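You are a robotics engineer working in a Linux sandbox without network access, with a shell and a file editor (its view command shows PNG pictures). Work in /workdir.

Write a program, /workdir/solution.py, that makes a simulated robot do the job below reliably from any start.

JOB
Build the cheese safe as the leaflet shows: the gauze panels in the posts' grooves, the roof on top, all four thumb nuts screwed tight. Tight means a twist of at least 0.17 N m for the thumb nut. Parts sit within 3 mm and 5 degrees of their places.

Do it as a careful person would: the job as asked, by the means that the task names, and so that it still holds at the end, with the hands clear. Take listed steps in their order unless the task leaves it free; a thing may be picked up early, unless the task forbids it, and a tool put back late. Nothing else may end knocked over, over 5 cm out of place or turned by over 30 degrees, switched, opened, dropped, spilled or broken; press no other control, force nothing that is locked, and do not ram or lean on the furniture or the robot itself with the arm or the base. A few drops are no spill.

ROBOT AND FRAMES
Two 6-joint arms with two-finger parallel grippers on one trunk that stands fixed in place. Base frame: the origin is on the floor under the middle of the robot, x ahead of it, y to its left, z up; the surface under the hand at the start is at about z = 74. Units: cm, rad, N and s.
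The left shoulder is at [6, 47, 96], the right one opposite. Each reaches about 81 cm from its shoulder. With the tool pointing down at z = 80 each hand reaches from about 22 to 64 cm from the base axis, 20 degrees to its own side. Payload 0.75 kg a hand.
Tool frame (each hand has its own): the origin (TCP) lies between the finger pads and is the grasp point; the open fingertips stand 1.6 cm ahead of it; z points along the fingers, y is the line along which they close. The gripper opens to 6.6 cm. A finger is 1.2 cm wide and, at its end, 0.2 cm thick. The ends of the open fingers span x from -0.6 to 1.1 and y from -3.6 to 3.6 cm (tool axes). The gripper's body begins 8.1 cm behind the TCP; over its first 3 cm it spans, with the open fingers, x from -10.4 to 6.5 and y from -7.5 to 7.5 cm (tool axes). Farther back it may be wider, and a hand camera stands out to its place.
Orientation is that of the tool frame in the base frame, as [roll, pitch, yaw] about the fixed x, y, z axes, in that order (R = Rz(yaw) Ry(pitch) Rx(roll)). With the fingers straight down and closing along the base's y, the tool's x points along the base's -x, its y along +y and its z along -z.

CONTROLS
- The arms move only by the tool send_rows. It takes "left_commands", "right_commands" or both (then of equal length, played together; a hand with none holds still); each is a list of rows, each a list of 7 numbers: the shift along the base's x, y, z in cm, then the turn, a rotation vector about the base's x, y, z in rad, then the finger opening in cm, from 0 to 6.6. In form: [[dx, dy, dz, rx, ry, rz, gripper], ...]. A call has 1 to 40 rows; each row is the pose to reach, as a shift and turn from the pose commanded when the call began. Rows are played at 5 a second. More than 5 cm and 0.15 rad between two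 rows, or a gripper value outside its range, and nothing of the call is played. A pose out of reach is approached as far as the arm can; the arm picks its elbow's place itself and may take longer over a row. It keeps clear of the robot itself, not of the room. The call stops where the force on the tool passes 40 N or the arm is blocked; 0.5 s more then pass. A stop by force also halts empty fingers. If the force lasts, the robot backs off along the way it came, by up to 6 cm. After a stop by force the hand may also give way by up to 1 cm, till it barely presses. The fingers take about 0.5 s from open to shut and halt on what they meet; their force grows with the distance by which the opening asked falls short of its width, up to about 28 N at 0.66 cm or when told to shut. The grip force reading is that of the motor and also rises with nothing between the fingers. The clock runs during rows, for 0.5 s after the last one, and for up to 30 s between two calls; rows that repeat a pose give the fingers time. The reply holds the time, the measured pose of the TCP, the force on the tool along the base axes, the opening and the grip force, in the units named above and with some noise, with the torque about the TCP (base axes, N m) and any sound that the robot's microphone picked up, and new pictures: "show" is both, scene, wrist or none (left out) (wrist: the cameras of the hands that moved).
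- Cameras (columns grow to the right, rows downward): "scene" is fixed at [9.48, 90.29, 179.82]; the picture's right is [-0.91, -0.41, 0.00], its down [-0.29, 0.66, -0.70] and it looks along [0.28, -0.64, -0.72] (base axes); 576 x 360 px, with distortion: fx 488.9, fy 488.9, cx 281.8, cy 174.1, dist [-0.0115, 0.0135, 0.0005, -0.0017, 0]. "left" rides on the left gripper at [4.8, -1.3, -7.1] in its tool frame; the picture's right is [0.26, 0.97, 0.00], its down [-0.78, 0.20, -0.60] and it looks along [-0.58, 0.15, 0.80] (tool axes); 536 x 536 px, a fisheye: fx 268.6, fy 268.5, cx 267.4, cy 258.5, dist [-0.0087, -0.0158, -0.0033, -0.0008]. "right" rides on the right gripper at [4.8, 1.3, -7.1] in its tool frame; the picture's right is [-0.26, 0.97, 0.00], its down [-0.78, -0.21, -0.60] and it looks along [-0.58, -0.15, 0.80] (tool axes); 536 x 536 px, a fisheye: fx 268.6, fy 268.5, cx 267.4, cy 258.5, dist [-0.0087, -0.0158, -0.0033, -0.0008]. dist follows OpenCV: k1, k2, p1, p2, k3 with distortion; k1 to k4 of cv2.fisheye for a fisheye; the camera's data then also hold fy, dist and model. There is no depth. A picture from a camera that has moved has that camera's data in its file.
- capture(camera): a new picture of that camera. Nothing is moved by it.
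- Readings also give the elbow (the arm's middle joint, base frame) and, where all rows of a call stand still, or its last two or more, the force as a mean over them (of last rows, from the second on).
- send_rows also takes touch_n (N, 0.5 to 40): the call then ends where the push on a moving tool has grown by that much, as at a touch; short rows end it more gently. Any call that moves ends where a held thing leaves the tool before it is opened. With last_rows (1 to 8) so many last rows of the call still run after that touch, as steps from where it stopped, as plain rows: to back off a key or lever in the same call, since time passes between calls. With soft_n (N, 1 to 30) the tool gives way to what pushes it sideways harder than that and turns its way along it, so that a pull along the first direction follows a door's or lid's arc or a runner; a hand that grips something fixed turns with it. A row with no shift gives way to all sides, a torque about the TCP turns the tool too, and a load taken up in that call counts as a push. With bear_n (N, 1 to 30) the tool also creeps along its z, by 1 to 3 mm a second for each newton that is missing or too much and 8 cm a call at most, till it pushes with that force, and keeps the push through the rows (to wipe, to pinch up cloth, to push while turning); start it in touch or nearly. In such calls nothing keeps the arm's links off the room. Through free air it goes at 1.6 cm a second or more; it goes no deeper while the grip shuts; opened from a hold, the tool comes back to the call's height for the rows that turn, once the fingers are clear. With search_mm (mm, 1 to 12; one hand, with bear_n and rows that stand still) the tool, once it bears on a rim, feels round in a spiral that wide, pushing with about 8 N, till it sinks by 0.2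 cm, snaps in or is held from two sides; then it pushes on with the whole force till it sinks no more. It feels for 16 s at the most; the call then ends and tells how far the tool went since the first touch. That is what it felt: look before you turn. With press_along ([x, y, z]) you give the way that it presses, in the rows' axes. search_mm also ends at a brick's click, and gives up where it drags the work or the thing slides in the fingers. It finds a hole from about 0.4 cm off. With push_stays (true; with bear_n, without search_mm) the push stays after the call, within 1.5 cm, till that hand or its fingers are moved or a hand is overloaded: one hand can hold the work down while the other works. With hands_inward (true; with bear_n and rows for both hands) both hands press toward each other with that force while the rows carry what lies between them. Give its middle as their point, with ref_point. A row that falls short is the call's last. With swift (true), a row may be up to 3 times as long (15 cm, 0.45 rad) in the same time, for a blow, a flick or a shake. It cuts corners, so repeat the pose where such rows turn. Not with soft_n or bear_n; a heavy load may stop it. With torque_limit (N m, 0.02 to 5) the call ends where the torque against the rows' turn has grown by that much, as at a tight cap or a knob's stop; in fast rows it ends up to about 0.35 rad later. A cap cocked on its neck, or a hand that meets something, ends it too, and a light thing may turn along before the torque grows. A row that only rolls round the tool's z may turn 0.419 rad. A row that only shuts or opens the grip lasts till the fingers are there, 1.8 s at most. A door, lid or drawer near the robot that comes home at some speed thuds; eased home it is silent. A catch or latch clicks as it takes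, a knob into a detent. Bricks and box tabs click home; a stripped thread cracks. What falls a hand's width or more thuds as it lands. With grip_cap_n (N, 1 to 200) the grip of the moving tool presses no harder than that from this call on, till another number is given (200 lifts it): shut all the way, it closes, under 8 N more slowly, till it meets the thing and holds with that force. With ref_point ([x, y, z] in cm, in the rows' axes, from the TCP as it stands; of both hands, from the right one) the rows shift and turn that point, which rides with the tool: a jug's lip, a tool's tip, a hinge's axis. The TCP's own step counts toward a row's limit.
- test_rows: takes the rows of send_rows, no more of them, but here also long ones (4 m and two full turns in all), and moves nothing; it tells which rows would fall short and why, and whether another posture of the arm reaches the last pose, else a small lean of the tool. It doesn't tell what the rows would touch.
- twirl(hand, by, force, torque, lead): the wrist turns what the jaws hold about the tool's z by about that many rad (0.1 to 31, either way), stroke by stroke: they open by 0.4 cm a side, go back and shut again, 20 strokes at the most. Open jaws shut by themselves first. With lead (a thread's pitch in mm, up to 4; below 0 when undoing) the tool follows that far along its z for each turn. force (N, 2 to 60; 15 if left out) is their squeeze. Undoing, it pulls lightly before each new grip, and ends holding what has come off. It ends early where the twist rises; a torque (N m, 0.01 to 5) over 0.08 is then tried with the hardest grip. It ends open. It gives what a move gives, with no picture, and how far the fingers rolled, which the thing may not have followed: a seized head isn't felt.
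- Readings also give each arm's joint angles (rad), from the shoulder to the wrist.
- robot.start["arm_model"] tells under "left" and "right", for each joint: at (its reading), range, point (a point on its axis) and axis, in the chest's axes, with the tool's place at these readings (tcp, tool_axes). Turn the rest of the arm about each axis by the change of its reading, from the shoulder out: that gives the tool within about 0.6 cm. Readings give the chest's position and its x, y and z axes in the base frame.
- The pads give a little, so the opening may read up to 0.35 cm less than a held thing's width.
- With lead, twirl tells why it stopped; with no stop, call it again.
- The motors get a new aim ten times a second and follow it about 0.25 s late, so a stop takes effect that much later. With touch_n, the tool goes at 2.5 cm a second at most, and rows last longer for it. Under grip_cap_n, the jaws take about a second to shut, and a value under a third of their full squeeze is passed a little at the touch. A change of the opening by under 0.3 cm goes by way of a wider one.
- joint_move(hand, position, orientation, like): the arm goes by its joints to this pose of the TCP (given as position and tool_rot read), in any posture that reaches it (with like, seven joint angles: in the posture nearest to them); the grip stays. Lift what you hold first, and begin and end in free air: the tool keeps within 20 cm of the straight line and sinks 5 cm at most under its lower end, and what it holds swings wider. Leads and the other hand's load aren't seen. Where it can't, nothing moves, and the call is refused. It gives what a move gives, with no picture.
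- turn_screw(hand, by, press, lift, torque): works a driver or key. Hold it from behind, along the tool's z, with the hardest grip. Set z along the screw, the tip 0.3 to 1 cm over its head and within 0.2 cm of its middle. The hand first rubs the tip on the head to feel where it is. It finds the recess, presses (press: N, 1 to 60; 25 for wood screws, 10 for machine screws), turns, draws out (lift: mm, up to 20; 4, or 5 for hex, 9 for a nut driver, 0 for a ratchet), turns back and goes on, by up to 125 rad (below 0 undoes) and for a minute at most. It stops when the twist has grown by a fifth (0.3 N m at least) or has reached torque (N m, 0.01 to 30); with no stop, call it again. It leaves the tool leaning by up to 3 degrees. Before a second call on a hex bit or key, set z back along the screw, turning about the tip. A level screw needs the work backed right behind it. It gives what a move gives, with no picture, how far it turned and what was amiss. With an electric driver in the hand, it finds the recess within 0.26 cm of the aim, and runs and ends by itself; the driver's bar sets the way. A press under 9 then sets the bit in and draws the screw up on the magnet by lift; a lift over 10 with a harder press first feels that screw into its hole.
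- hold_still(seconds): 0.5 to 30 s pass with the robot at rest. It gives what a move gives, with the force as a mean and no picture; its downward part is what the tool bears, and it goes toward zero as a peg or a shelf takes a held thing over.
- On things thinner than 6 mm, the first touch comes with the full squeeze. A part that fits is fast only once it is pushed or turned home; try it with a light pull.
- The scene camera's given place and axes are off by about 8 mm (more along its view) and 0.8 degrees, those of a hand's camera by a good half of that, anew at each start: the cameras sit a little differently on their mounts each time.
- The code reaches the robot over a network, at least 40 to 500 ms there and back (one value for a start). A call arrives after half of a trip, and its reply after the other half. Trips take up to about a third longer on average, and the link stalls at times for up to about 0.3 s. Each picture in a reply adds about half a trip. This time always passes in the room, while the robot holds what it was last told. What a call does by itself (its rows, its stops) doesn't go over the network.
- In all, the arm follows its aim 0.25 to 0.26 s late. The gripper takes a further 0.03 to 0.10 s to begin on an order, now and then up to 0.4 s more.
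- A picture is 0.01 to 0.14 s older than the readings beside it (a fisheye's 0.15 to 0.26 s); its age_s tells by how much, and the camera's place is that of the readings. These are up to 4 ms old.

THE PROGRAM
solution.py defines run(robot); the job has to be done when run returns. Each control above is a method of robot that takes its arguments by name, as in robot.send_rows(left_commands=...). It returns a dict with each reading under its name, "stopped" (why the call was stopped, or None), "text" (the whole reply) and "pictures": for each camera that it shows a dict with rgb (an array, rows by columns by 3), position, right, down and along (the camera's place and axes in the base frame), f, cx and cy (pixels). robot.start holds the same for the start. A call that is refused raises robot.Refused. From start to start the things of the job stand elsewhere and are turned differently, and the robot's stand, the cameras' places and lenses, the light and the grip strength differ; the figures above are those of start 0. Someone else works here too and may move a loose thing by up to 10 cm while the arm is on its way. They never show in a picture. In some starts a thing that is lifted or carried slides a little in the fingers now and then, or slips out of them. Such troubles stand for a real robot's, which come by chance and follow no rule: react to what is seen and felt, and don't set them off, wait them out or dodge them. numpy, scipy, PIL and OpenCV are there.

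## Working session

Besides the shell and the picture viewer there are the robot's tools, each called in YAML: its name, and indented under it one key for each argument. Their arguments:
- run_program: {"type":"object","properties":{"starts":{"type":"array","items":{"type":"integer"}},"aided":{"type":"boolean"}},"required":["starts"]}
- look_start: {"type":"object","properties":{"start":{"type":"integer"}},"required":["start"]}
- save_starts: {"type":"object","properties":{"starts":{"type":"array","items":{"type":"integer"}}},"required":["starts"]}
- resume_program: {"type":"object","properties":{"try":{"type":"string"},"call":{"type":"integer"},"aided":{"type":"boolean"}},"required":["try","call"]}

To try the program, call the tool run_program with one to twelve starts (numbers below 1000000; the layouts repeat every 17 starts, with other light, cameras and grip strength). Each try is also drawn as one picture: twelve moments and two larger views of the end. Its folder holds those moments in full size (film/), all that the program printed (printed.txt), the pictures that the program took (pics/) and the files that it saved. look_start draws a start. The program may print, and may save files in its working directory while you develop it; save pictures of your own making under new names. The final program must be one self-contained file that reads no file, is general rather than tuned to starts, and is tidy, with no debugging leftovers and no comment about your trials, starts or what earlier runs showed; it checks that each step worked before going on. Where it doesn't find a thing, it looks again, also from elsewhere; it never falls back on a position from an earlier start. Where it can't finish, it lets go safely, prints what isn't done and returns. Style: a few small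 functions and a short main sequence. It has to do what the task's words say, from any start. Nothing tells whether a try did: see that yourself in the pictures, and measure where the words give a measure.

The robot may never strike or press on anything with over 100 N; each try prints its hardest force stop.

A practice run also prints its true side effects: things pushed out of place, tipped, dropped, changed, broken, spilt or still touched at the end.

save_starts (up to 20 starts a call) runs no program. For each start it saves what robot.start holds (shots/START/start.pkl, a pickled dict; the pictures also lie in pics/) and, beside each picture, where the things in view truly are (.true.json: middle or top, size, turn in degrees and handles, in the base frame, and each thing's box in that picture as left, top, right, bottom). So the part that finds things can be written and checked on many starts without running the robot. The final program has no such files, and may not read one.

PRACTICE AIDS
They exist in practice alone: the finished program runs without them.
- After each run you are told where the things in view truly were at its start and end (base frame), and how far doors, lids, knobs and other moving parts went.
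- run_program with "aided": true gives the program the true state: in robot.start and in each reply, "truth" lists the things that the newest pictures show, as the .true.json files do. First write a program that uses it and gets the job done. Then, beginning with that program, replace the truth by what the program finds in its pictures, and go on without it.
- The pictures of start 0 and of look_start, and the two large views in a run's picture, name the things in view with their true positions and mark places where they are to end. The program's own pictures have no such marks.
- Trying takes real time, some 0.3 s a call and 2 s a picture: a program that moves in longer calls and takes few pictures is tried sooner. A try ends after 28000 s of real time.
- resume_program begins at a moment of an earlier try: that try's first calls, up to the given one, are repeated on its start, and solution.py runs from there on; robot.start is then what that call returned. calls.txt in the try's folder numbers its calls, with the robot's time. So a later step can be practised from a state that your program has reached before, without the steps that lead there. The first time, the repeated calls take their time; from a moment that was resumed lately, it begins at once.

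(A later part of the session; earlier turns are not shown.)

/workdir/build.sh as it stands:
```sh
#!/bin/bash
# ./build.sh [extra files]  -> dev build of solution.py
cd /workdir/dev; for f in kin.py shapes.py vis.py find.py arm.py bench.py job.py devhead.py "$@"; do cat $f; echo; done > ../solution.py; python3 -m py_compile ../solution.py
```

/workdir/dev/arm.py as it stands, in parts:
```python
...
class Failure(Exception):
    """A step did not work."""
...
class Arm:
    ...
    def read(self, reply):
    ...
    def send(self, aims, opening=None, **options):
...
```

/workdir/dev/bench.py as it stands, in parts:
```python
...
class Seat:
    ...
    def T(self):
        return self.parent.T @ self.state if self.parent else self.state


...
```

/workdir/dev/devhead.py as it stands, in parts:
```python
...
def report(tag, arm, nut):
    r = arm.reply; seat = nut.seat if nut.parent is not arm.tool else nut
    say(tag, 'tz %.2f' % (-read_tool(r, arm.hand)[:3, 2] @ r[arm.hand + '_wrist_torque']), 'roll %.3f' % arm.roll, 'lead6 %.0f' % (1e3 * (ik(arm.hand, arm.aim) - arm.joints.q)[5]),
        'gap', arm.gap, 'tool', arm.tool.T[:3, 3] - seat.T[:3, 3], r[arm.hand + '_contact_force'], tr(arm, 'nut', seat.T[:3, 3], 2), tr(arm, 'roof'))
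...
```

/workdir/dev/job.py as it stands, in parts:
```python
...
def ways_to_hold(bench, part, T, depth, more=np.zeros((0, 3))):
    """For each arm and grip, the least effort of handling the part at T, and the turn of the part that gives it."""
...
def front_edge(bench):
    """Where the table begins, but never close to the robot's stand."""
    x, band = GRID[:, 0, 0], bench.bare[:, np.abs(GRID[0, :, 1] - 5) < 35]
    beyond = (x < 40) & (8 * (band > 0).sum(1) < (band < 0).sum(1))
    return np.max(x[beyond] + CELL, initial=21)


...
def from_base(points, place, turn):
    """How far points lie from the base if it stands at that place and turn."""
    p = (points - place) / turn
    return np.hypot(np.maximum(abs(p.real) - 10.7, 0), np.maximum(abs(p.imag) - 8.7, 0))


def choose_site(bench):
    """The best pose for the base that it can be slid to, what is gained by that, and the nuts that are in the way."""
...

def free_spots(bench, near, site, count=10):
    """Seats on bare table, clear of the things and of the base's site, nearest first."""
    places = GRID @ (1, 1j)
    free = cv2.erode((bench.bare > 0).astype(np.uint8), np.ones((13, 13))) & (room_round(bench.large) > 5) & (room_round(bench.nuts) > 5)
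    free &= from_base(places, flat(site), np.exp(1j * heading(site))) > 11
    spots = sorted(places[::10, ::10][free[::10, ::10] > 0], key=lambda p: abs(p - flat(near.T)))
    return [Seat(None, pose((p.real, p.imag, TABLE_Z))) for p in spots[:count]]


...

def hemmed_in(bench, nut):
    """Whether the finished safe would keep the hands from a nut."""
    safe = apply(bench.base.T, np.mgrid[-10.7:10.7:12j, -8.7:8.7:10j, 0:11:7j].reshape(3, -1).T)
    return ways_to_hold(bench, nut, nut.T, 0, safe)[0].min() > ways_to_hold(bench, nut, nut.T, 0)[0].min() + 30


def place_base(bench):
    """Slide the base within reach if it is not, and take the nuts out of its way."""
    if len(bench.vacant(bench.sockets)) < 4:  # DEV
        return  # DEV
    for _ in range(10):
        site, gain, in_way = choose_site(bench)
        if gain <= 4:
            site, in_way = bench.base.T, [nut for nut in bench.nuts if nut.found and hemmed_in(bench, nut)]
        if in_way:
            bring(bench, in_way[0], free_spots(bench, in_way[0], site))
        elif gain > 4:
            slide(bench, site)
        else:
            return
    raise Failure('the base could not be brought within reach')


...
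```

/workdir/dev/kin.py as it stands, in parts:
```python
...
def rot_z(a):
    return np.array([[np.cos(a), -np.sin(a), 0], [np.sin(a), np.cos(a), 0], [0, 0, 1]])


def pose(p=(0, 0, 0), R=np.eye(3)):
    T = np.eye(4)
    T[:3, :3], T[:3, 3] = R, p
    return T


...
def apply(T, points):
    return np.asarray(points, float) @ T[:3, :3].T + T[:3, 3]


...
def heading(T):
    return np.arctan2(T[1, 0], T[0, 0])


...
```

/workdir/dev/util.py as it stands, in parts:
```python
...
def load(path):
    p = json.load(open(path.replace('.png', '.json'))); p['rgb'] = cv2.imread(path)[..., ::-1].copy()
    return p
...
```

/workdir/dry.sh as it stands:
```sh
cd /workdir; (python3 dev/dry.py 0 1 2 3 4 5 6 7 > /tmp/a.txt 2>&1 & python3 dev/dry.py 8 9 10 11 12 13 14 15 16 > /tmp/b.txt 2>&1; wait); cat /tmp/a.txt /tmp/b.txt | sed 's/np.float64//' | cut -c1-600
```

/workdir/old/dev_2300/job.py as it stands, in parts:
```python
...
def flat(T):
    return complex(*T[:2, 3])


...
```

```bash
cd /workdir; python3 - <<'E'
import re
p='dev/job.py'; s=open(p).read()
s=s.replace('''def hemmed_in(bench, nut):
    """Whether the finished safe would keep the hands from a nut."""
    safe = apply(bench.base.T, np.mgrid''','''def hemmed_in(bench, nut, site):
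    """Whether the finished safe would keep the hands from a nut."""
    safe = apply(site, np.mgrid''')
s=s.replace('''        if gain <= 4:
            site, in_way = bench.base.T, [nut for nut in bench.nuts if nut.found and hemmed_in(bench, nut)]
        if in_way:''','''        if gain <= 4:
            site, in_way = bench.base.T, []
        in_way += [nut for nut in bench.nuts if nut.found and hemmed_in(bench, nut, site)]
        if in_way:''')
open(p,'w').write(s)
E
cat > dev/x5.py <<'E'
SHOW = {'show': 'wrist'} if False else {}
COUNT = [0]
def AFTER(bench, arm, nut):
    COUNT[0] += 1
    arm.send([arm.aim] * 3, show='wrist'); report('rest', arm, nut)
    if COUNT[0] in (1, 4):
        for k in range(6 if COUNT[0] == 1 else 22):
            if arm.roll > 2.95 or abs(arm.gap - nut.width) > 0.3: break
            a = arm.aim @ pose(R=rot_z(0.04)); arm.send([a] * 3, show='wrist'); report('step', arm, nut)
            if COUNT[0] == 1 and abs(arm.reply[arm.hand + '_wrist_torque'][2]) > 0.38: break
E
time bash dry.sh
```

```text
0 (39,14,78 c46 e30) slideL0.00:1 (39,14,78 c44 e30) poL12:4 poL12:4 poL24:5 poL36:9 paL0:1 paL0:1 paL0:1 paL0:1 roR40:23 nuR40*:50 nuL0:19 nuR30*:27 nuL0:7 nuR30*:29 nuL0:7 nuR30*:28 nuL0:7 | t561 c200 v95 ((1.1), 'hand right c106 None') 7s
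1 (33,6,72 c10 e21) slideR0.00:0 (33,6,72 c9 e21) poL24:5 poL0:1 poL0:1 poL0:0 paL10:2 paL10:2 paL0:1 paL0:1 roR20:3 nuR0:7 nuR40*:42 nuL0:7 nuR15*:23 nuL0:7 nuR15*:24 nuL0:7 | t549 c193 v91 ((1.5), 'hand right c104 None') 8s
2 (31,7,-96 c13 e21) slideL0.00:0 (31,7,-96 c11 e21) poL12:2 poL0:1 poL0:1 poL0:1 paL10:2 paL0:1 paL0:1 paL0:1 roR20:3 nuR0:7 nuR0:7 nuR0*:23 nuL0:7 nuR0*:23 nuL0:7 | t509 c181 v87 ((1.8), 'hand left c4 None') 7s
3 (34,6,74 c22 e26) slideR0.00:0 (34,6,74 c21 e26) poL24:5 poL0:1 poL0:1 poL0:0 paL10:3 paL10:2 paL0:1 paL0:1 roR20:3 nuR15*:31 nuR0:14 nuR0:13 nuR15*:23 nuL0:7 nuR15*:23 nuL0:7 | t531 c191 v91 ((1.7), 'hand left c66 None') 8s
4 (34,7,-105 c18 e25) slideL0.00:0 (34,7,-105 c17 e25) poL12:16 poL12:5 poL12:4 poL24:4 paL10:2 paL10:2 paL0:1 paL0:1 roR20:3 nuR30*:40 nuR0:19 nuR40*:44 nuL0:7 nuR30*:31 nuL0:7 nuR15*:23 nuL0:7 | t561 c200 v95 ((1.7), 'hand left c66 None') 7s
5 (34,5,82 c73 e26) slideR0.00:0 (34,5,82 c77 e26) poL24*:23 poR0:1 poL24*:23 poL0:1 poL36:18 poL36:29 paL20:7 paL10:2 paL0:1 paL0:1 roR20:3 nuR40*:42 nuR0:7 nuR30*:28 nuL0:7 nuR0*:22 nuL0:7 nuR0*:22 nuL0:7 | t607 c220 v105 ((0.8), 'hand left c53 post') 8s
6 (38,5,80 c232 e30) slideR0.00:1 (38,6,80 c142 e30) slideR0.00:0 (38,6,80 c142 e30) poL12*:21 poR12:2 poL36:15 poL24:7 poL36:9 paL20:7 paL10:9 paL0:1 paL0:1 roR30:7 nuR0:27 nuR0:23 nuR30*:28 nuL0:7 nuR30*:27 nuL0:7 | t563 c201 v95 ((1.0), 'hand left c72 None') 8s
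7 (34,14,-91 c24 e26) nuR15:3 (34,14,-91 c24 e26) slideL0.00:0 (34,14,-91 c23 e26) poL0:1 poL0:1 poL12:3 poL12:1 paL0:1 paL0:1 paL0:1 paL0:1 roR40:11 nuR30*:28 nuL0:7 nuR30*:29 nuL0:7 nuL15*:27 nuL0:7 nuR30*:27 nuL0:7 | t583 c207 v99 ((1.8), 'hand right c109 None') 8s
8 (33,7,-111 c11 e21) slideL0.00:1 (33,7,-111 c10 e21) poL24:5 poL0:1 poL0:1 poL0:0 paL10:2 paL10:2 paL0:1 paL0:1 roR20:3 nuR30*:38 nuR0:18 nuL30*:27 nuL0:7 nuL0:21 nuR30*:27 nuL0:7 | t535 c189 v91 ((1.7), 'hand left c53 None') 8s
9 (32,8,76 c16 e21) slideL0.00:1 (31,8,76 c13 e21) poL12:2 poL0:1 poL0:1 poL0:0 paL0:1 paL0:1 paL0:1 paL0:1 roR20:3 nuR30*:48 nuR0:25 nuR30*:28 nuL0:7 nuR30*:27 nuL0:7 nuR15*:23 nuL0:7 | t558 c201 v95 ((1.6), 'hand right c105 None') 7s
10 (34,7,74 c16 e24) slideL0.00:0 (34,7,74 c15 e24) poL12:14 poL12:2 poL12:4 poL24:4 paL10:2 paL10:2 paL0:1 paL0:1 roR20:3 nuR30*:36 nuR0:16 nuR0:7 nuR15*:25 nuL0:7 nuR40*:35 nuL0:7 | t524 c191 v91 ((1.6), 'hand right c106 None') 7s
Stopped, as the nut cannot be reached. Not done: placing the base, the posts, the panels, the roof, starting the nuts, tightening the nuts.
11 (31,9,64 c17 e21) nuR40:121 | t7 c2 v0 (9, '') 1s
12 (34,6,75 c20 e26) slideL0.00:0 (34,6,75 c19 e26) poL24:11 poL0:1 poL0:2 poL12:1 paL10:3 paL10:2 paL0:1 paL0:1 roR20:3 nuR0:11 nuR0:7 nuR15*:23 nuL0:7 nuR40*:43 nuL0:7 | t512 c183 v87 ((0.9), 'hand left c10 None') 5s
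13 (33,7,74 c11 e21) slideR0.00:0 (33,7,74 c9 e21) poL12:5 poL0:1 poL0:1 poL12:2 paL10:2 paL10:2 paL0:1 paL0:1 roR20:3 nuR0:7 nuR0:7 nuR15*:23 nuL0:7 nuR15*:23 nuL0:7 | t522 c184 v87 ((1.7), 'hand left c67 None') 6s
14 (33,7,-108 c10 e21) slideR0.00:8 (33,7,-108 c9 e21) poL24:5 poL0:1 poL0:1 poL0:0 paL10:1 paL10:2 paL0:1 paL0:1 roR20:3 nuR30*:38 nuR0:16 nuR0:7 nuL30*:34 nuL0:7 nuR15*:23 nuL0:7 | t523 c191 v91 ((1.3), 'hand left c136 nut') 8s
15 (38,6,77 c110 e30) slideR0.00:1 (38,6,77 c109 e30) poL24*:23 poR12:1 poL24*:23 poL0:1 poL24:7 poL24:7 paL20:6 paL10:10 paL0:1 paL0:1 roR20:6 nuR0:18 nuR0:7 nuR15*:23 nuL0:7 nuR15*:23 nuL0:7 | t563 c202 v97 ((1.0), 'hand left c74 None') 7s
16 (33,13,91 c24 e26) slideL0.00:0 (33,13,91 c22 e26) poL0:1 poL0:1 poL0:0 poL12:2 paL0:1 paL0:1 paL0:1 paL0:1 roR40:11 nuR30*:28 nuL0:7 nuR30*:32 nuL0:7 nuR30*:27 nuL0:7 nuR40*:36 nuL0:7 | t562 c199 v95 ((1.8), 'hand right c100 None') 7s
real	0m59.904s
user	1m41.453s
sys	0m8.000s
```

```bash
cd /workdir; cat > /tmp/d11.py <<'E'
def place_base(bench):
    site, gain, in_way = choose_site(bench)
    for n in bench.nuts:
        print(n.found, n.T[:3,3], ways_to_hold(bench,n,n.T,0)[0].round(0).tolist(), hemmed_in(bench,n,site), n in in_way)
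    print(bench.base.T[:3,3], np.degrees(heading(bench.base.T)), [ (b.name,b.T[:2,3].round(1)) for b in bench.large])
    for n in bench.nuts:
        sp=free_spots(bench,n,site); print([ (s.T[:2,3].round(0).tolist(), ways_to_hold(bench,n,s.T,0)[0].round(0).tolist()) for s in sp])
    raise Failure('x')
E
python3 dev/dry.py 11 /tmp/d11.py | cut -c1-1500; python3 - <<'E'
import json
for t in json.load(open('/workdir/shots/11/pics/000_scene.true.json'))['things']: print(t['name'],t['centre'],t['yaw'])
E
```

```text
True [40.947 -2.775 74.   ] [[161.0, 2.0, 5.0, 7.0], [3.0, 1.0, 3.0, 5.0]] False False
True [23.638 -4.651 74.   ] [[4.0, 5.0, 5.0, 13.0], [4.0, 2.0, 3.0, 6.0]] True False
True [ 57.187 -23.437  74.   ] [[187.0, 182.0, 177.0, 174.0], [3.0, 1.0, 3.0, 5.0]] False False
True [ 50.8   -11.661  73.999] [[174.0, 169.0, 164.0, 161.0], [7.0, 1.0, 3.0, 5.0]] False False
[33.244 12.12  75.985] -5.5739295524524595 [('base', array([33.2, 12.1])), ('panel holder', array([29.6, 36.1])), ('roof', array([ 30.5, -26. ])), ('post holder', array([52.9, 44.4]))]
[([50.0, -5.0], [[168.0, 163.0, 22.0, 114.0], [161.0, 2.0, 3.0, 5.0]]), ([50.0, 0.0], [[164.0, 159.0, 5.0, 8.0], [164.0, 159.0, 4.0, 5.0]]), ([55.0, -5.0], [[171.0, 166.0, 162.0, 114.0], [165.0, 159.0, 4.0, 6.0]]), ([55.0, 0.0], [[168.0, 163.0, 19.0, 8.0], [168.0, 163.0, 19.0, 7.0]]), ([55.0, 5.0], [[165.0, 159.0, 4.0, 5.0], [171.0, 166.0, 162.0, 114.0]]), ([55.0, 10.0], [[161.0, 3.0, 3.0, 6.0], [175.0, 170.0, 165.0, 162.0]]), ([50.0, -20.0], [[180.0, 175.0, 170.0, 167.0], [0.0, 1.0, 3.0, 5.0]]), ([60.0, -10.0], [[179.0, 174.0, 169.0, 166.0], [165.0, 160.0, 4.0, 6.0]]), ([45.0, -25.0], [[182.0, 177.0, 172.0, 169.0], [0.0, 1.0, 3.0, 6.0]]), ([60.0, -15.0], [[182.0, 177.0, 172.0, 169.0], [163.0, 12.0, 3.0, 5.0]])]
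[([15.0, -10.0], [[528.0, 160.0, 160.0, 161.0], [522.0, 338.0, 184.0, 116.0]]), ([15.0, -15.0], [[163.0, 160.0, 160.0, 162.0], [522.0, 338.0, 184.0, 116.0]]), ([10.0, -5.0], [[1232.0, 938.0, 161.0, 159.0], [1232.0, 938.0, 666.0, 528.0]]), ([10.0, -10.0], [[1235.0, 160.0, 162.0, 160.0], [1232.0, 938.0, 666.0, 528.0]]), ([10.0, -15.0], [[162.0, 159.0, 162.0, 163.0], [1232.0, 938.0, 666.0, 528.0]]), ([15.0, -20.0], [[168.0, 162.0, 160.0, 161.0], [522.0, 338.0, 184.0, 116.0]]), ([5.0, -10.0], [[2244.0, 160.0, 163.0, 165.0], [2241.0, 1838.0, 1448.0, 1241.0]]), ([10.0, -20.0], [[167.0, 162.0, 162.0, 161.0], [1232.0, 938.0, 666.0, 528.0]]), ([5.0, -15.0], [[162.0, 160.0, 163.0, 163.0], [2241.0, 1838.0, 1448.0, 1241.0]]), ([15.0, -25.0], [[173.0, 167.0, 162.0, 160.0], [522.0, 338.0, 184.0, 116.0]])]
[([55.0, -30.0], [[191.0, 186.0, 181.0, 178.0], [0.0, 1.0, 3.0, 5.0]]), ([60.0, -30.0], [[194.0, 189.0, 184.0, 181.0], [4.0, 1.0, 3.0, 5.0]]), ([50.0, -25.0], [[184.0, 179.0, 174.0, 171.0], [0.0, 1.0, 3.0, 5.0]]), ([50.0, -20.0], [[180.0, 175.0, 170.0, 167.0], [0.0, 1.0, 3.0, 5.0]]), ([65.0, -25.0], [[193.0, 188.0, 183.0, 180.0], [163.0, 15.0, 3.0, 5.0]]), ([65.0, -20.0], [[189.0, 184.0, 179.0, 176.0], [165.0, 160.0, 4.0, 5.0]]), ([60.0, -15.0], [[182.0, 177.0, 172.0, 169.0], [163.0, 12.0, 3.0, 5.0]]), ([50.0, -30.0], [[189.0, 184.0, 178.0, 176.0], [0.0, 1.0, 3.0, 6.0]]), ([65.0, -30.0], [[197.0, 192.0, 187.0, 184.0], [161.0, 4.0, 3.0, 5.0]]), ([55.0, -35.0], [[196.0, 190.0, 185.0, 182.0], [0.0, 1.0, 3.0, 5.0]])]
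[([50.0, -5.0], [[168.0, 163.0, 22.0, 114.0], [161.0, 2.0, 3.0, 5.0]]), ([55.0, -5.0], [[171.0, 166.0, 162.0, 114.0], [165.0, 159.0, 4.0, 5.0]]), ([50.0, -20.0], [[180.0, 175.0, 170.0, 167.0], [0.0, 1.0, 3.0, 5.0]]), ([60.0, -10.0], [[179.0, 174.0, 169.0, 166.0], [165.0, 160.0, 4.0, 5.0]]), ([60.0, -15.0], [[182.0, 177.0, 172.0, 169.0], [163.0, 12.0, 3.0, 5.0]]), ([50.0, 0.0], [[164.0, 159.0, 5.0, 8.0], [164.0, 159.0, 4.0, 5.0]]), ([55.0, 0.0], [[168.0, 163.0, 19.0, 8.0], [168.0, 163.0, 19.0, 7.0]]), ([50.0, -25.0], [[184.0, 179.0, 174.0, 171.0], [0.0, 1.0, 3.0, 5.0]]), ([45.0, -25.0], [[182.0, 177.0, 172.0, 169.0], [0.0, 1.0, 3.0, 6.0]]), ([65.0, -20.0], [[189.0, 184.0, 179.0, 176.0], [165.0, 160.0, 4.0, 7.0]])]
Stopped, as x. Not done: placing the base, the posts, the panels, the roof, starting the nuts, tightening the nuts.
11 (31,9,64 c17 e21) | t7 c2 v0 (9, '') 3s
cheese safe base [33.1, 11.9, 75.0] 174.0
corner post [54.7, 52.1, 81.0] -102.0
corner post [53.5, 46.7, 81.0] -102.0
corner post [52.3, 41.3, 81.0] -102.0
corner post [51.1, 36.0, 81.0] -102.0
short gauze panel [22.6, 37.4, 79.3] -102.0
long gauze panel [27.3, 36.4, 79.3] -102.0
short gauze panel [32.0, 35.4, 79.3] -102.0
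long gauze panel [36.7, 34.4, 79.3] -102.0
cheese safe roof [30.1, -26.1, 75.9] 81.0
thumb nut [40.7, -3.0, 74.6] -129.0
thumb nut [56.8, -23.7, 74.6] 16.0
thumb nut [23.4, -4.8, 74.6] -63.0
thumb nut [50.5, -11.8, 74.6] 115.0
post holder [52.9, 44.0, 75.0] -102.0
panel holder [29.7, 35.9, 75.1] -102.0
```

View /workdir/shots/11/pics/000_scene.png

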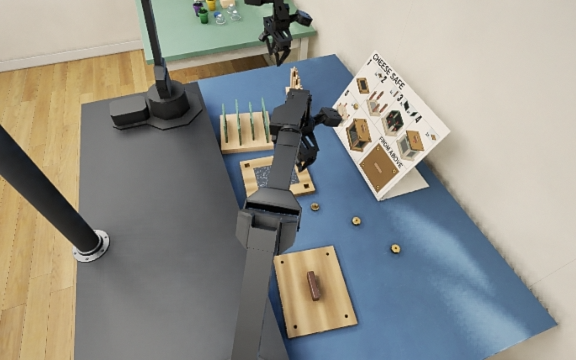

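```bash
cd /workdir; python3 - <<'E'
p='dev/job.py'; s=open(p).read()
s=s.replace('''    free &= from_base(places, flat(site), np.exp(1j * heading(site))) > 11
''','''    free &= (from_base(places, flat(site), np.exp(1j * heading(site))) > 11) & (places.real > front_edge(bench) + 6)
''')
s=s.replace("def free_spots(bench, near, site, count=10):","def free_spots(bench, near, site, count=15):")
open(p,'w').write(s)
E
python3 dev/dry.py 11 7; ./build.sh x5.py
```

```text
11 (31,9,64 c17 e21) nuR15:2 (30,8,74 c14 e21) slideR0.00:1 (30,8,74 c13 e21) poL12:2 poL0:1 poL0:1 poL0:0 paL10:6 paL0:1 paL0:1 paL0:1 roR20:3 nuR40*:50 nuR0:17 nuR0:13 nuR15*:23 nuL0:7 nuR15*:23 nuL0:7 | t559 c200 v95 (np.float64(1.1), 'hand right c114 None') 8s
7 (34,14,-91 c24 e26) nuR15:3 (34,14,-91 c24 e26) slideL0.00:0 (34,14,-91 c23 e26) poL0:1 poL0:1 poL12:3 poL12:1 paL0:1 paL0:1 paL0:1 paL0:1 roR40:11 nuR30*:28 nuL0:7 nuR30*:29 nuL0:7 nuL15*:27 nuL0:7 nuR30*:27 nuL0:7 | t583 c207 v99 (np.float64(1.8), 'hand right c109 None') 8s
```

run_program:
  starts: [69]
  aided: true

```text
start 69: the program ran to its end; ended at 775 s after 223 calls; force stops 0; side effects: none; picture: runs/023_start69/film.png
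truly, at the start (base frame, cm): cheese safe base middle [36.6, 3.5, 75.0], turned -128.0 degrees; corner post middle [51.5, 40.9, 81.0], turned -98.0 degrees; corner post middle [50.7, 35.5, 81.0], turned -98.0 degrees; corner post middle [49.9, 30.0, 81.0], turned -98.0 degrees; corner post middle [49.1, 24.6, 81.0], turned -98.0 degrees; short gauze panel middle [23.8, 34.9, 79.3], turned -101.0 degrees; long gauze panel middle [28.5, 34.0, 79.3], turned -101.0 degrees; short gauze panel middle [33.2, 33.1, 79.3], turned -101.0 degrees; long gauze panel middle [37.9, 32.2, 79.3], turned -101.0 degrees; cheese safe roof middle [37.0, -29.9, 75.9], turned -80.0 degrees; thumb nut middle [31.8, -50.8, 74.6], turned 3.0 degrees; thumb nut middle [42.4, -13.5, 74.6], turned 29.0 degrees; thumb nut middle [54.0, 0.6, 74.6], turned -80.0 degrees; thumb nut middle [53.9, -21.3, 74.6], turned -25.0 degrees; panel holder middle [30.9, 33.6, 75.1], turned -101.0 degrees; post holder middle [50.3, 32.8, 75.0], turned -98.0 degrees
truly, at the end (base frame, cm): cheese safe base middle [32.9, 7.9, 75.0], turned -107.0 degrees; corner post middle [24.2, 1.7, 81.1], turned -18.0 degrees; corner post middle [36.6, -2.2, 81.1], turned 71.0 degrees; short gauze panel middle [30.4, -0.2, 80.8], turned -17.0 degrees; cheese safe roof middle [33.1, 7.9, 87.7], turned -108.0 degrees; thumb nut middle [29.3, 17.9, 87.9], turned -58.0 degrees; thumb nut middle [36.6, -2.2, 87.4], turned -51.0 degrees; thumb nut middle [24.2, 1.7, 87.9], turned 109.0 degrees; thumb nut middle [41.7, 14.1, 87.9], turned -80.0 degrees; panel holder middle [30.9, 33.6, 75.1], turned -101.0 degrees; post holder middle [50.3, 32.8, 75.0], turned -98.0 degrees
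Stopped, as a thumb nut does not come tight. Not done: tightening the nuts.
calls 223 clock 775 real 1648 in calls 1547
```

```bash
cd /workdir; grep -v '  view' runs/023_start69/trace.txt | cut -c1-260
```

```text
c2 t6   search base 0.93 [1.   0.95]
c2 t6   search panel holder 0.51 [0.77 0.43]
c2 t6   search post holder 0.73 [0.69 0.59]
c6 t29   search roof 0.96 [0.99 0.94]
c8 t42 STATE 8
c8 t42 site [32.48+6.48j] [72.12] 9.81 580.81 edge 21.00 [0. 0. 0. 0.] [0.06 0.   0.   0.06]
c8 t42 slide 0.16 0.00 right [-8.24 -8.02  0.77]
c10 t52 in [0.08 0.01 0.05|3 3 2]
c12 t57 slid [-0.05 -0.95 0.03|-0 3 -43] [0.24 -1.30 0.00|-0 -0 -92] 1.35 [-10.1, -18.0, 1.0]
c13 t60 slid [0.08 0.02 0.07|-0 -4 1] [0.19 -0.18 0.00|0 -0 -17] 1.39 [-8.4, -18.1, 1.8]
c16 t66 site [32.67+6.51j] [71.5] 9.20 9.20 edge 21.00 [0. 0. 0. 0.] [0.17 0.   0.   0.04]
c16 t66 STATE 16
c16 t66 route post 4.76 left lean 24.00 [36.14 -3.62 76.01] True
c20 t82 pick post left [-0.04 0.02 -0.06|3 -0 2] 2.28
c23 t94 at post [-0.10 -0.01 2.80|-6 -1 -11] 2.81 in hand [-0.24 -0.02  8.8 ] lean 24 0.72 2.28 [2.4, -2.0, 3.2]
c24 t98 at post [0.01 0.02 0.36|3 -2 -2] 0.37 in hand [-0.23 -0.02  8.8 ] lean 24 0.63 2.28 [2.9, -4.7, 4.8]
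c25 t100 at post [-0.04 -0.02 0.04|2 -6 3] 0.04 in hand [-0.22 -0.02  8.79] lean 25 0.59 2.28 [6.9, -6.7, 11.0]
c27 t105 placed [-0.03 -0.04 -0.00|-4 -1 2] 0.70 214
c27 t105 STATE 27
c27 t105 route post 0.89 left lean 0.00 [23.88  0.54 75.99] True
c30 t114 pick post left [0.13 -0.14 0.00|1 1 -1] 2.27
c32 t121 at post [-0.34 -0.28 3.05|5 13 2] 3.06 in hand [0.19 0.03 8.56] lean 1 0.54 2.27 [-0.7, -3.6, 5.0]
c33 t125 at post [-0.05 -0.01 0.50|-3 -5 -0] 0.51 in hand [0.19 0.03 8.55] lean 1 0.46 2.27 [0.2, -3.9, 4.7]
c34 t128 at post [-0.03 -0.06 -0.01|-5 5 -3] -0.00 in hand [0.17 0.03 8.55] lean 1 0.48 2.27 [4.1, -9.9, 13.9]
c36 t132 placed [0.03 -0.01 -0.01|0 3 -1] 0.39 157
c36 t132 STATE 36
c36 t132 route post 0.82 left lean 0.00 [41.61 12.51 75.99] True
c39 t142 pick post left [0.00 0.01 0.03|-4 -3 -4] 2.29
c41 t150 at post [0.15 0.05 2.93|10 2 -5] 2.94 in hand [-0.31  0.01  8.62] lean 1 0.69 2.29 [1.5, -1.2, 3.9]
c42 t154 at post [0.02 -0.02 0.48|4 -1 2] 0.48 in hand [-0.31  0.02  8.62] lean 1 0.61 2.29 [2.9, -2.3, 5.0]
c43 t156 at post [0.02 -0.01 0.02|4 -2 2] 0.02 in hand [-0.31  0.02  8.62] lean 1 0.59 2.29 [-1.3, 0.6, 10.2]
c45 t161 placed [-0.01 -0.01 0.01|3 4 -5] 0.51 209
c45 t161 STATE 45
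c45 t161 route post 0.30 left lean 0.00 [29.3  16.68 76.  ] True
c48 t169 pick post left [-0.16 0.07 0.01|3 -4 1] 2.30
c50 t175 at post [-0.00 0.10 2.92|-2 -2 -4] 2.92 in hand [0.   0.42 8.6 ] lean 0 0.62 2.30 [1.4, -1.5, 5.3]
c51 t179 at post [0.02 -0.03 0.52|-0 -1 -5] 0.52 in hand [0.01 0.42 8.6 ] lean 0 0.55 2.30 [1.0, -1.2, 5.3]
c52 t181 at post [0.04 -0.16 0.02|-28 -6 3] 0.05 in hand [0.   0.4  8.61] lean 2 0.50 2.30 [1.8, -1.4, 14.9]
c54 t186 placed [-0.02 0.02 0.02|-3 -1 2] 0.46 165
c54 t186 STATE 54
c54 t186 STATE 54
c54 t186 route panel 1.55 left lean 10.00 [30.05 -1.51 76.  ] True
c57 t196 pick panel left [-0.00 -0.04 -0.13|2 4 4] 0.48
c59 t203 at panel [-0.80 -1.34 12.73|-17 -17 169] 12.83 in hand [-0.04  0.    9.29] lean 10 0.71 0.48 [4.7, -11.1, 5.3]
c61 t214 at panel [0.14 -0.06 7.07|-3 1 -5] 7.08 in hand [-0.03  0.01  9.29] lean 10 0.68 0.48 [8.9, -22.1, 0.8]
c62 t220 post lean 0.11 ['0.49/72', '0.62/64']
c63 t223 at panel [-0.19 -0.03 -0.07|6 12 -4] -0.00 in hand [-0.    0.03  9.29] lean 10 0.69 0.48 [2.0, -4.9, 11.2]
c65 t228 placed [-0.02 0.00 0.00|0 -3 -2] 0.72 335
c65 t228 STATE 65
c65 t228 route panel 1.64 left lean 10.00 [38.96  4.5  76.  ] True
c69 t241 pick panel left [-0.17 0.07 0.16|-2 -4 -2] 0.45
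c71 t247 at panel [-0.99 -1.21 11.01|0 7 119] 11.07 in hand [ 0.17 -0.03  9.16] lean 10 0.63 0.45 [2.5, -3.1, 5.7]
c73 t258 at panel [-0.00 0.00 7.34|-5 0 2] 7.34 in hand [ 0.18 -0.02  9.17] lean 10 0.71 0.45 [15.2, -15.8, 1.0]
c74 t263 post lean 0.08 ['0.50/52', '0.76/86']
c75 t267 at panel [-0.03 0.05 -0.15|-2 10 -1] -0.07 in hand [ 0.2  -0.02  9.14] lean 9 0.51 0.45 [-7.0, 7.9, 7.4]
c77 t271 placed [0.10 -0.03 -0.01|6 8 -2] 0.88 252
c77 t271 STATE 77
c77 t271 route panel 0.72 left lean 0.00 [35.49 14.63 76.01] True
c81 t284 pick panel left [-0.05 -0.07 0.08|-2 -0 1] 0.47
c83 t291 at panel [-0.72 -1.15 11.13|-1 -25 164] 11.28 in hand [-0.05  0.01  9.15] lean 1 0.53 0.47 [-1.2, 2.2, 3.2]
c85 t303 at panel [-0.08 -0.04 7.08|-0 12 -0] 7.15 in hand [-0.03  0.    9.14] lean 1 0.65 0.47 [1.3, -1.1, 5.6]
c86 t309 post lean 0.16 ['0.82/74', '0.64/78']
c87 t313 at panel [-0.06 0.10 -0.17|5 -6 -4] -0.13 in hand [-0.03 -0.02  9.2 ] lean 1 0.58 0.47 [0.6, 0.0, 13.2]
c89 t317 placed [0.05 -0.07 0.00|-0 3 1] 0.87 201
c89 t317 STATE 89
c89 t317 route panel 0.84 left lean 0.00 [26.63  8.64 76.01] True
c93 t332 pick panel left [-0.10 -0.02 0.02|1 -1 1] 0.47
c95 t337 at panel [-0.92 -1.20 10.87|-7 -11 122] 10.96 in hand [ 0.14 -0.07  9.52] lean 1 0.72 0.47 [1.6, -1.5, 5.8]
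c97 t349 at panel [-0.04 0.02 7.17|1 10 -2] 7.24 in hand [ 0.12 -0.07  9.49] lean 0 0.60 0.47 [-1.4, 3.5, 1.8]
c98 t354 post lean 0.08 ['0.68/28', '0.66/74']
c99 t358 at panel [0.07 -0.08 -0.32|0 -17 -2] -0.19 in hand [ 0.12 -0.07  9.47] lean 1 0.63 0.47 [0.3, -0.6, 4.5]
c101 t362 placed [0.04 -0.02 -0.01|6 1 -2] 0.78 348
c101 t362 STATE 101
c101 t362 STATE 101
c101 t362 route roof 3.32 right lean 20.00 [32.83  6.55 85.81] True
c105 t376 pick roof right [0.02 -0.01 0.07|4 -3 -4] 1.75
c108 t387 at roof [-0.22 0.10 2.22|1 18 -1] 2.42 in hand [0.07 0.05 2.88] lean 20 0.85 1.75 [-5.5, -10.3, -0.7]
c110 t393 at roof [-0.12 -0.04 0.34|-3 2 4] 0.39 in hand [0.04 0.05 2.87] lean 20 0.84 1.75 [1.3, 3.8, 3.9]
c112 t398 at roof [-0.05 -0.05 0.01|1 2 -2] 0.04 in hand [0.02 0.04 2.87] lean 20 0.81 1.75 [-1.4, -2.7, 7.8]
c114 t403 placed [0.03 0.02 0.02|-0 -3 -2] 0.98 108
c114 t403 STATE 114
c114 t403 route nut 7.76 right lean 0.00 [36.31 -3.63 87.41] True
c118 t418 pick nut right [0.02 0.12 -0.11|3 -2 -2] 2.39
c120 t426 at nut [0.05 -0.16 1.68|-2 -2 1] 1.68 in hand [0.   0.03 2.15] lean 0 0.75 2.39 [2.7, 4.5, 5.0]
c121 t429 at nut [0.05 0.02 0.01|-3 -6 1] 0.02 in hand [-0.01  0.03  2.17] lean 0 0.66 2.39 [4.3, 5.3, 4.1]
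c122 t433 stroke 2.67 tz 0.04 roll 2.837 lead6 13 gap 2.39 tool [0.02 0.04 2.17] [3.1, 3.8, -0.1] [([36.3, -3.6, 88.1], -22.0, 0)] [([32.9, 6.5, 87.8], -109.0, 0)]
c124 t436 placed [0.03 0.02 0.00|-0 0 -0] 0.81 64
c124 t436 STATE 124
c124 t436 route nut 44.43 right lean 40.00 [26.63  4.85 86.9 ] False
c127 t449 pick nut right [0.06 0.02 0.06|-1 1 -4] 2.35
c129 t455 at nut [-0.40 0.10 1.62|-6 -5 2] 1.63 in hand [-0.48 -0.72  2.1 ] lean 40 0.75 2.35 [1.7, 1.5, 5.6]
c130 t458 at nut [-0.05 0.02 -0.07|-5 19 0] -0.05 in hand [-0.46 -0.71  2.12] lean 39 0.85 2.35 [1.7, 1.0, 6.2]
c132 t463 placed [-0.12 -0.11 -0.00|0 -0 -0] 0.74 65
c132 t463 route nut 6.67 left lean 0.00 [24.03  0.5  87.42] True
c136 t477 pick nut left [-0.04 0.04 0.11|-5 0 1] 2.21
c138 t482 at nut [0.08 -0.14 1.40|-8 -4 -2] 1.41 in hand [-0.02  0.03  1.99] lean 0 0.76 2.21 [2.0, -2.7, 4.6]
c139 t486 at nut [-0.02 -0.01 -0.22|0 -3 -5] -0.22 in hand [-0.02  0.04  2.01] lean 0 0.67 2.21 [1.6, -4.5, 9.4]
c140 t490 stroke 2.69 tz 0.06 roll 2.832 lead6 -18 gap 2.21 tool [ 0.04 -0.04  2.01] [1.3, -2.2, 2.0] [([24.0, 0.5, 87.9], 106.0, 0)] [([33.0, 6.4, 87.7], -108.0, 0)]
c142 t493 placed [-0.00 0.09 0.00|-0 -0 -0] 0.78 85
c142 t493 STATE 142
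c142 t493 route nut 23.40 right lean 15.00 [26.56  4.9  86.85] False
c146 t512 pick nut right [-0.05 -0.01 -0.03|-3 -7 1] 2.35
c148 t518 at nut [-0.18 0.13 1.53|2 7 -0] 1.54 in hand [-0.1  -0.04  2.33] lean 15 0.76 2.35 [2.2, 3.6, 6.5]
c149 t522 at nut [0.02 0.02 -0.09|-0 5 -2] -0.08 in hand [-0.1  -0.04  2.34] lean 15 0.74 2.35 [2.6, 4.0, 8.0]
c151 t527 placed [-0.09 -0.06 -0.00|0 -0 -0] 0.84 81
c151 t527 route nut 6.94 left lean 0.00 [41.72 12.56 87.41] True
c155 t543 pick nut left [-0.05 0.07 0.07|-1 5 4] 2.36
c157 t548 at nut [-0.24 -0.04 1.48|3 -4 -1] 1.49 in hand [0.04 0.04 1.99] lean 0 0.60 2.36 [1.1, -2.1, 5.5]
c158 t552 at nut [-0.00 -0.07 -0.11|2 6 -3] -0.11 in hand [0.04 0.04 1.99] lean 0 0.64 2.30 [6.1, -6.3, 10.7]
c159 t555 stroke 2.79 tz 0.01 roll 2.839 lead6 -11 gap 2.30 tool [ 0.07 -0.02  1.99] [-5.0, 4.1, -2.7] [([41.8, 12.6, 87.9], -84.0, 0)] [([33.0, 6.5, 87.7], -108.0, 0)]
c161 t558 placed [0.00 -0.04 -0.00|0 0 -0] 0.66 79
c161 t558 STATE 161
c161 t558 route nut 23.62 right lean 15.00 [26.6   4.94 86.86] False
c165 t574 pick nut right [-0.40 -0.01 -0.06|4 -6 3] 2.37
c167 t582 at nut [-0.08 0.21 1.49|-0 -6 3] 1.50 in hand [0.22 0.01 2.3 ] lean 16 0.83 2.37 [1.4, 3.3, 5.6]
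c168 t586 at nut [-0.09 -0.04 -0.04|1 6 2] -0.03 in hand [0.21 0.01 2.31] lean 15 0.75 2.37 [3.1, 5.5, 10.6]
c170 t590 placed [0.04 0.05 0.00|-0 0 -0] 0.81 85
c170 t590 route nut 6.61 left lean 0.00 [29.35 16.65 87.42] True
c174 t604 pick nut left [0.06 0.03 0.11|-1 4 4] 2.23
c176 t609 at nut [-0.08 -0.20 1.58|2 2 8] 1.58 in hand [0.14 0.09 1.97] lean 0 0.68 2.23 [0.9, -1.0, 4.7]
c177 t613 at nut [0.07 -0.09 -0.18|2 -6 -2] -0.18 in hand [0.13 0.09 1.97] lean 0 0.72 2.23 [4.0, -4.1, 10.1]
c178 t617 stroke 2.94 tz 0.01 roll 2.841 lead6 -10 gap 2.23 tool [ 0.12 -0.09  1.97] [-0.9, -1.7, -1.4] [([29.3, 16.7, 87.9], -62.0, 0)] [([32.9, 6.5, 87.7], -108.0, 0)]
c180 t621 placed [0.00 -0.03 0.00|-0 0 0] 0.76 79
c180 t621 STATE 180
c180 t621 STATE 180
c185 t641 stroke 5.35 tz 0.07 roll 2.832 lead6 18 gap 2.24 tool [ 0.15 -0.09  1.3 ] [2.7, 4.3, 1.1] [([36.6, -3.5, 87.9], -178.0, 1)] [([33.0, 6.6, 87.7], -108.0, 0)]
c186 t646 regrip tz -0.02 roll -2.854 lead6 4 gap 2.26 tool [ 0.02 -0.03  1.41] [1.7, 1.9, -0.4] [([36.3, -3.6, 87.9], -175.0, 0)] [([32.9, 6.5, 87.7], -109.0, 0)]
c187 t650 stroke 11.04 tz 0.00 roll 2.837 lead6 13 gap 2.25 tool [-0.02 -0.03  1.35] [1.1, 1.5, 0.8] [([36.3, -3.7, 87.8], -138.0, 1)] [([32.9, 6.4, 87.7], -109.0, 0)]
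c188 t654 regrip tz -0.02 roll -2.846 lead6 -4 gap 2.21 tool [0.04 0.03 1.46] [-4.2, -5.3, 0.2] [([36.4, -3.6, 87.8], -125.0, 0)] [([32.9, 6.5, 87.7], -109.0, 0)]
c189 t658 stroke 16.72 tz 0.02 roll 2.835 lead6 14 gap 2.21 tool [ 0.04 -0.01  1.4 ] [5.6, 8.3, 1.1] [([36.4, -3.6, 87.7], -90.0, 0)] [([32.9, 6.5, 87.7], -108.0, 0)]
c190 t662 regrip tz -0.02 roll -2.847 lead6 -3 gap 2.32 tool [0.12 0.07 1.43] [-1.4, -1.2, 0.0] [([36.3, -3.5, 87.7], -90.0, 0)] [([32.9, 6.5, 87.7], -109.0, 0)]
c191 t667 stroke 22.41 tz 0.03 roll 2.841 lead6 8 gap 2.27 tool [ 0.06 -0.    1.38] [0.3, -0.2, -0.1] [([36.4, -3.6, 87.6], -53.0, 0)] [([32.9, 6.5, 87.7], -109.0, 0)]
c192 t672 regrip tz -0.04 roll -2.847 lead6 -3 gap 2.21 tool [-0.01 -0.07  1.27] [-4.6, -7.5, -0.6] [([36.3, -3.6, 87.6], -35.0, 0)] [([32.9, 6.4, 87.7], -109.0, 0)]
c193 t675 stroke 28.09 tz 0.02 roll 2.835 lead6 15 gap 2.21 tool [-0.09 -0.03  1.22] [4.9, 7.6, 2.6] [([36.3, -3.6, 87.5], 0.0, 0)] [([32.9, 6.5, 87.7], -109.0, 0)]
c194 t680 regrip tz -0.05 roll -2.854 lead6 4 gap 2.22 tool [ 0.01 -0.04  1.23] [-8.7, -10.3, -0.4] [([36.3, -3.6, 87.5], 8.0, 0)] [([33.0, 6.5, 87.7], -108.0, 0)]
c195 t683 stroke 31.98 tz 0.04 roll 1.038 lead6 17 gap 2.22 tool [ 0.04 -0.04  1.16] [-0.5, -0.5, 0.2] [([36.4, -3.6, 87.4], 146.0, 0)] [([33.0, 6.5, 87.7], -108.0, 0)]
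c196 t687 stroke 33.79 tz 0.09 roll 2.841 lead6 9 gap 2.20 tool [ 0.02 -0.04  1.13] [-6.2, -8.5, -0.3] [([36.4, -3.6, 87.4], 43.0, 0)] [([33.0, 6.5, 87.7], -108.0, 0)]
c197 t692 regrip tz -0.02 roll -2.851 lead6 1 gap 2.33 tool [-0.02 -0.07  1.33] [-11.0, -15.0, 0.0] [([36.3, -3.6, 87.5], 45.0, 0)] [([32.9, 6.5, 87.7], -108.0, 0)]
c198 t700   STOP stopped in row 35 (right hand): the held thing left the tool; the commanded pose is now the measured one
c198 t700 stroke 36.93 tz -0.01 roll 0.293 lead6 -0 gap 0.01 tool [-0.   -0.29  1.35] [-0.9, -0.3, 0.6] [([37.6, -2.7, 87.4], -48.0, 0)] [([33.6, 7.2, 87.7], -105.0, 0)]
c199 t701 rest tz -0.06 roll 0.286 lead6 7 gap 0.01 tool [-0.02 -0.29  1.35] [-0.5, 0.1, 0.3] [([37.5, -2.7, 87.4], -48.0, 0)] [([33.6, 7.2, 87.7], -105.0, 0)]
c201 t704 placed [-0.05 -0.05 0.00|0 -0 -0] 0.67 54
c205 t722   STOP stopped in row 18 (right hand): the held thing left the tool; the commanded pose is now the measured one
c205 t722 stroke 38.38 tz -0.00 roll -1.580 lead6 0 gap 0.02 tool [ 1.15 -0.89  1.49] [2.4, 2.6, 1.1] [([37.5, -2.5, 87.4], -48.0, 0)] [([33.6, 7.4, 87.7], -105.0, 0)]
c206 t724 rest tz -0.06 roll -1.585 lead6 5 gap 0.02 tool [ 1.14 -0.9   1.48] [1.5, 2.6, 2.0] [([37.5, -2.5, 87.4], -48.0, 0)] [([33.6, 7.4, 87.7], -105.0, 0)]
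c208 t728 placed [-0.00 -0.01 -0.00|0 0 0] 0.87 54
c212 t743   STOP stopped in row 21 (right hand): the held thing left the tool; the commanded pose is now the measured one
c212 t743 stroke 40.11 tz -0.02 roll -1.293 lead6 0 gap 0.00 tool [ 0.79 -0.9   1.14] [-1.5, -1.0, -0.2] [([37.2, -2.1, 87.4], -49.0, 0)] [([33.4, 7.9, 87.7], -106.0, 0)]
c213 t744 rest tz -0.02 roll -1.293 lead6 -0 gap 0.00 tool [ 0.79 -0.9   1.15] [-0.3, -1.6, -1.0] [([37.2, -2.1, 87.4], -49.0, 0)] [([33.4, 7.9, 87.7], -106.0, 0)]
c215 t748 placed [0.10 0.01 0.00|-0 0 -0] 0.78 60
c219 t763   STOP stopped in row 17 (right hand): the held thing left the tool; the commanded pose is now the measured one
c219 t763 stroke 41.46 tz -0.05 roll -1.682 lead6 -0 gap 0.02 tool [ 0.81 -0.48  1.57] [0.7, -0.6, -0.4] [([36.6, -2.1, 87.4], -51.0, 0)] [([33.1, 7.9, 87.7], -108.0, 0)]
c220 t764 rest tz -0.03 roll -1.690 lead6 8 gap 0.02 tool [ 0.8  -0.47  1.57] [-4.2, -4.9, -1.4] [([36.6, -2.1, 87.4], -51.0, 0)] [([33.1, 7.9, 87.7], -108.0, 0)]
c222 t768 placed [-0.00 0.03 0.00|-0 0 -0] 0.84 44
```

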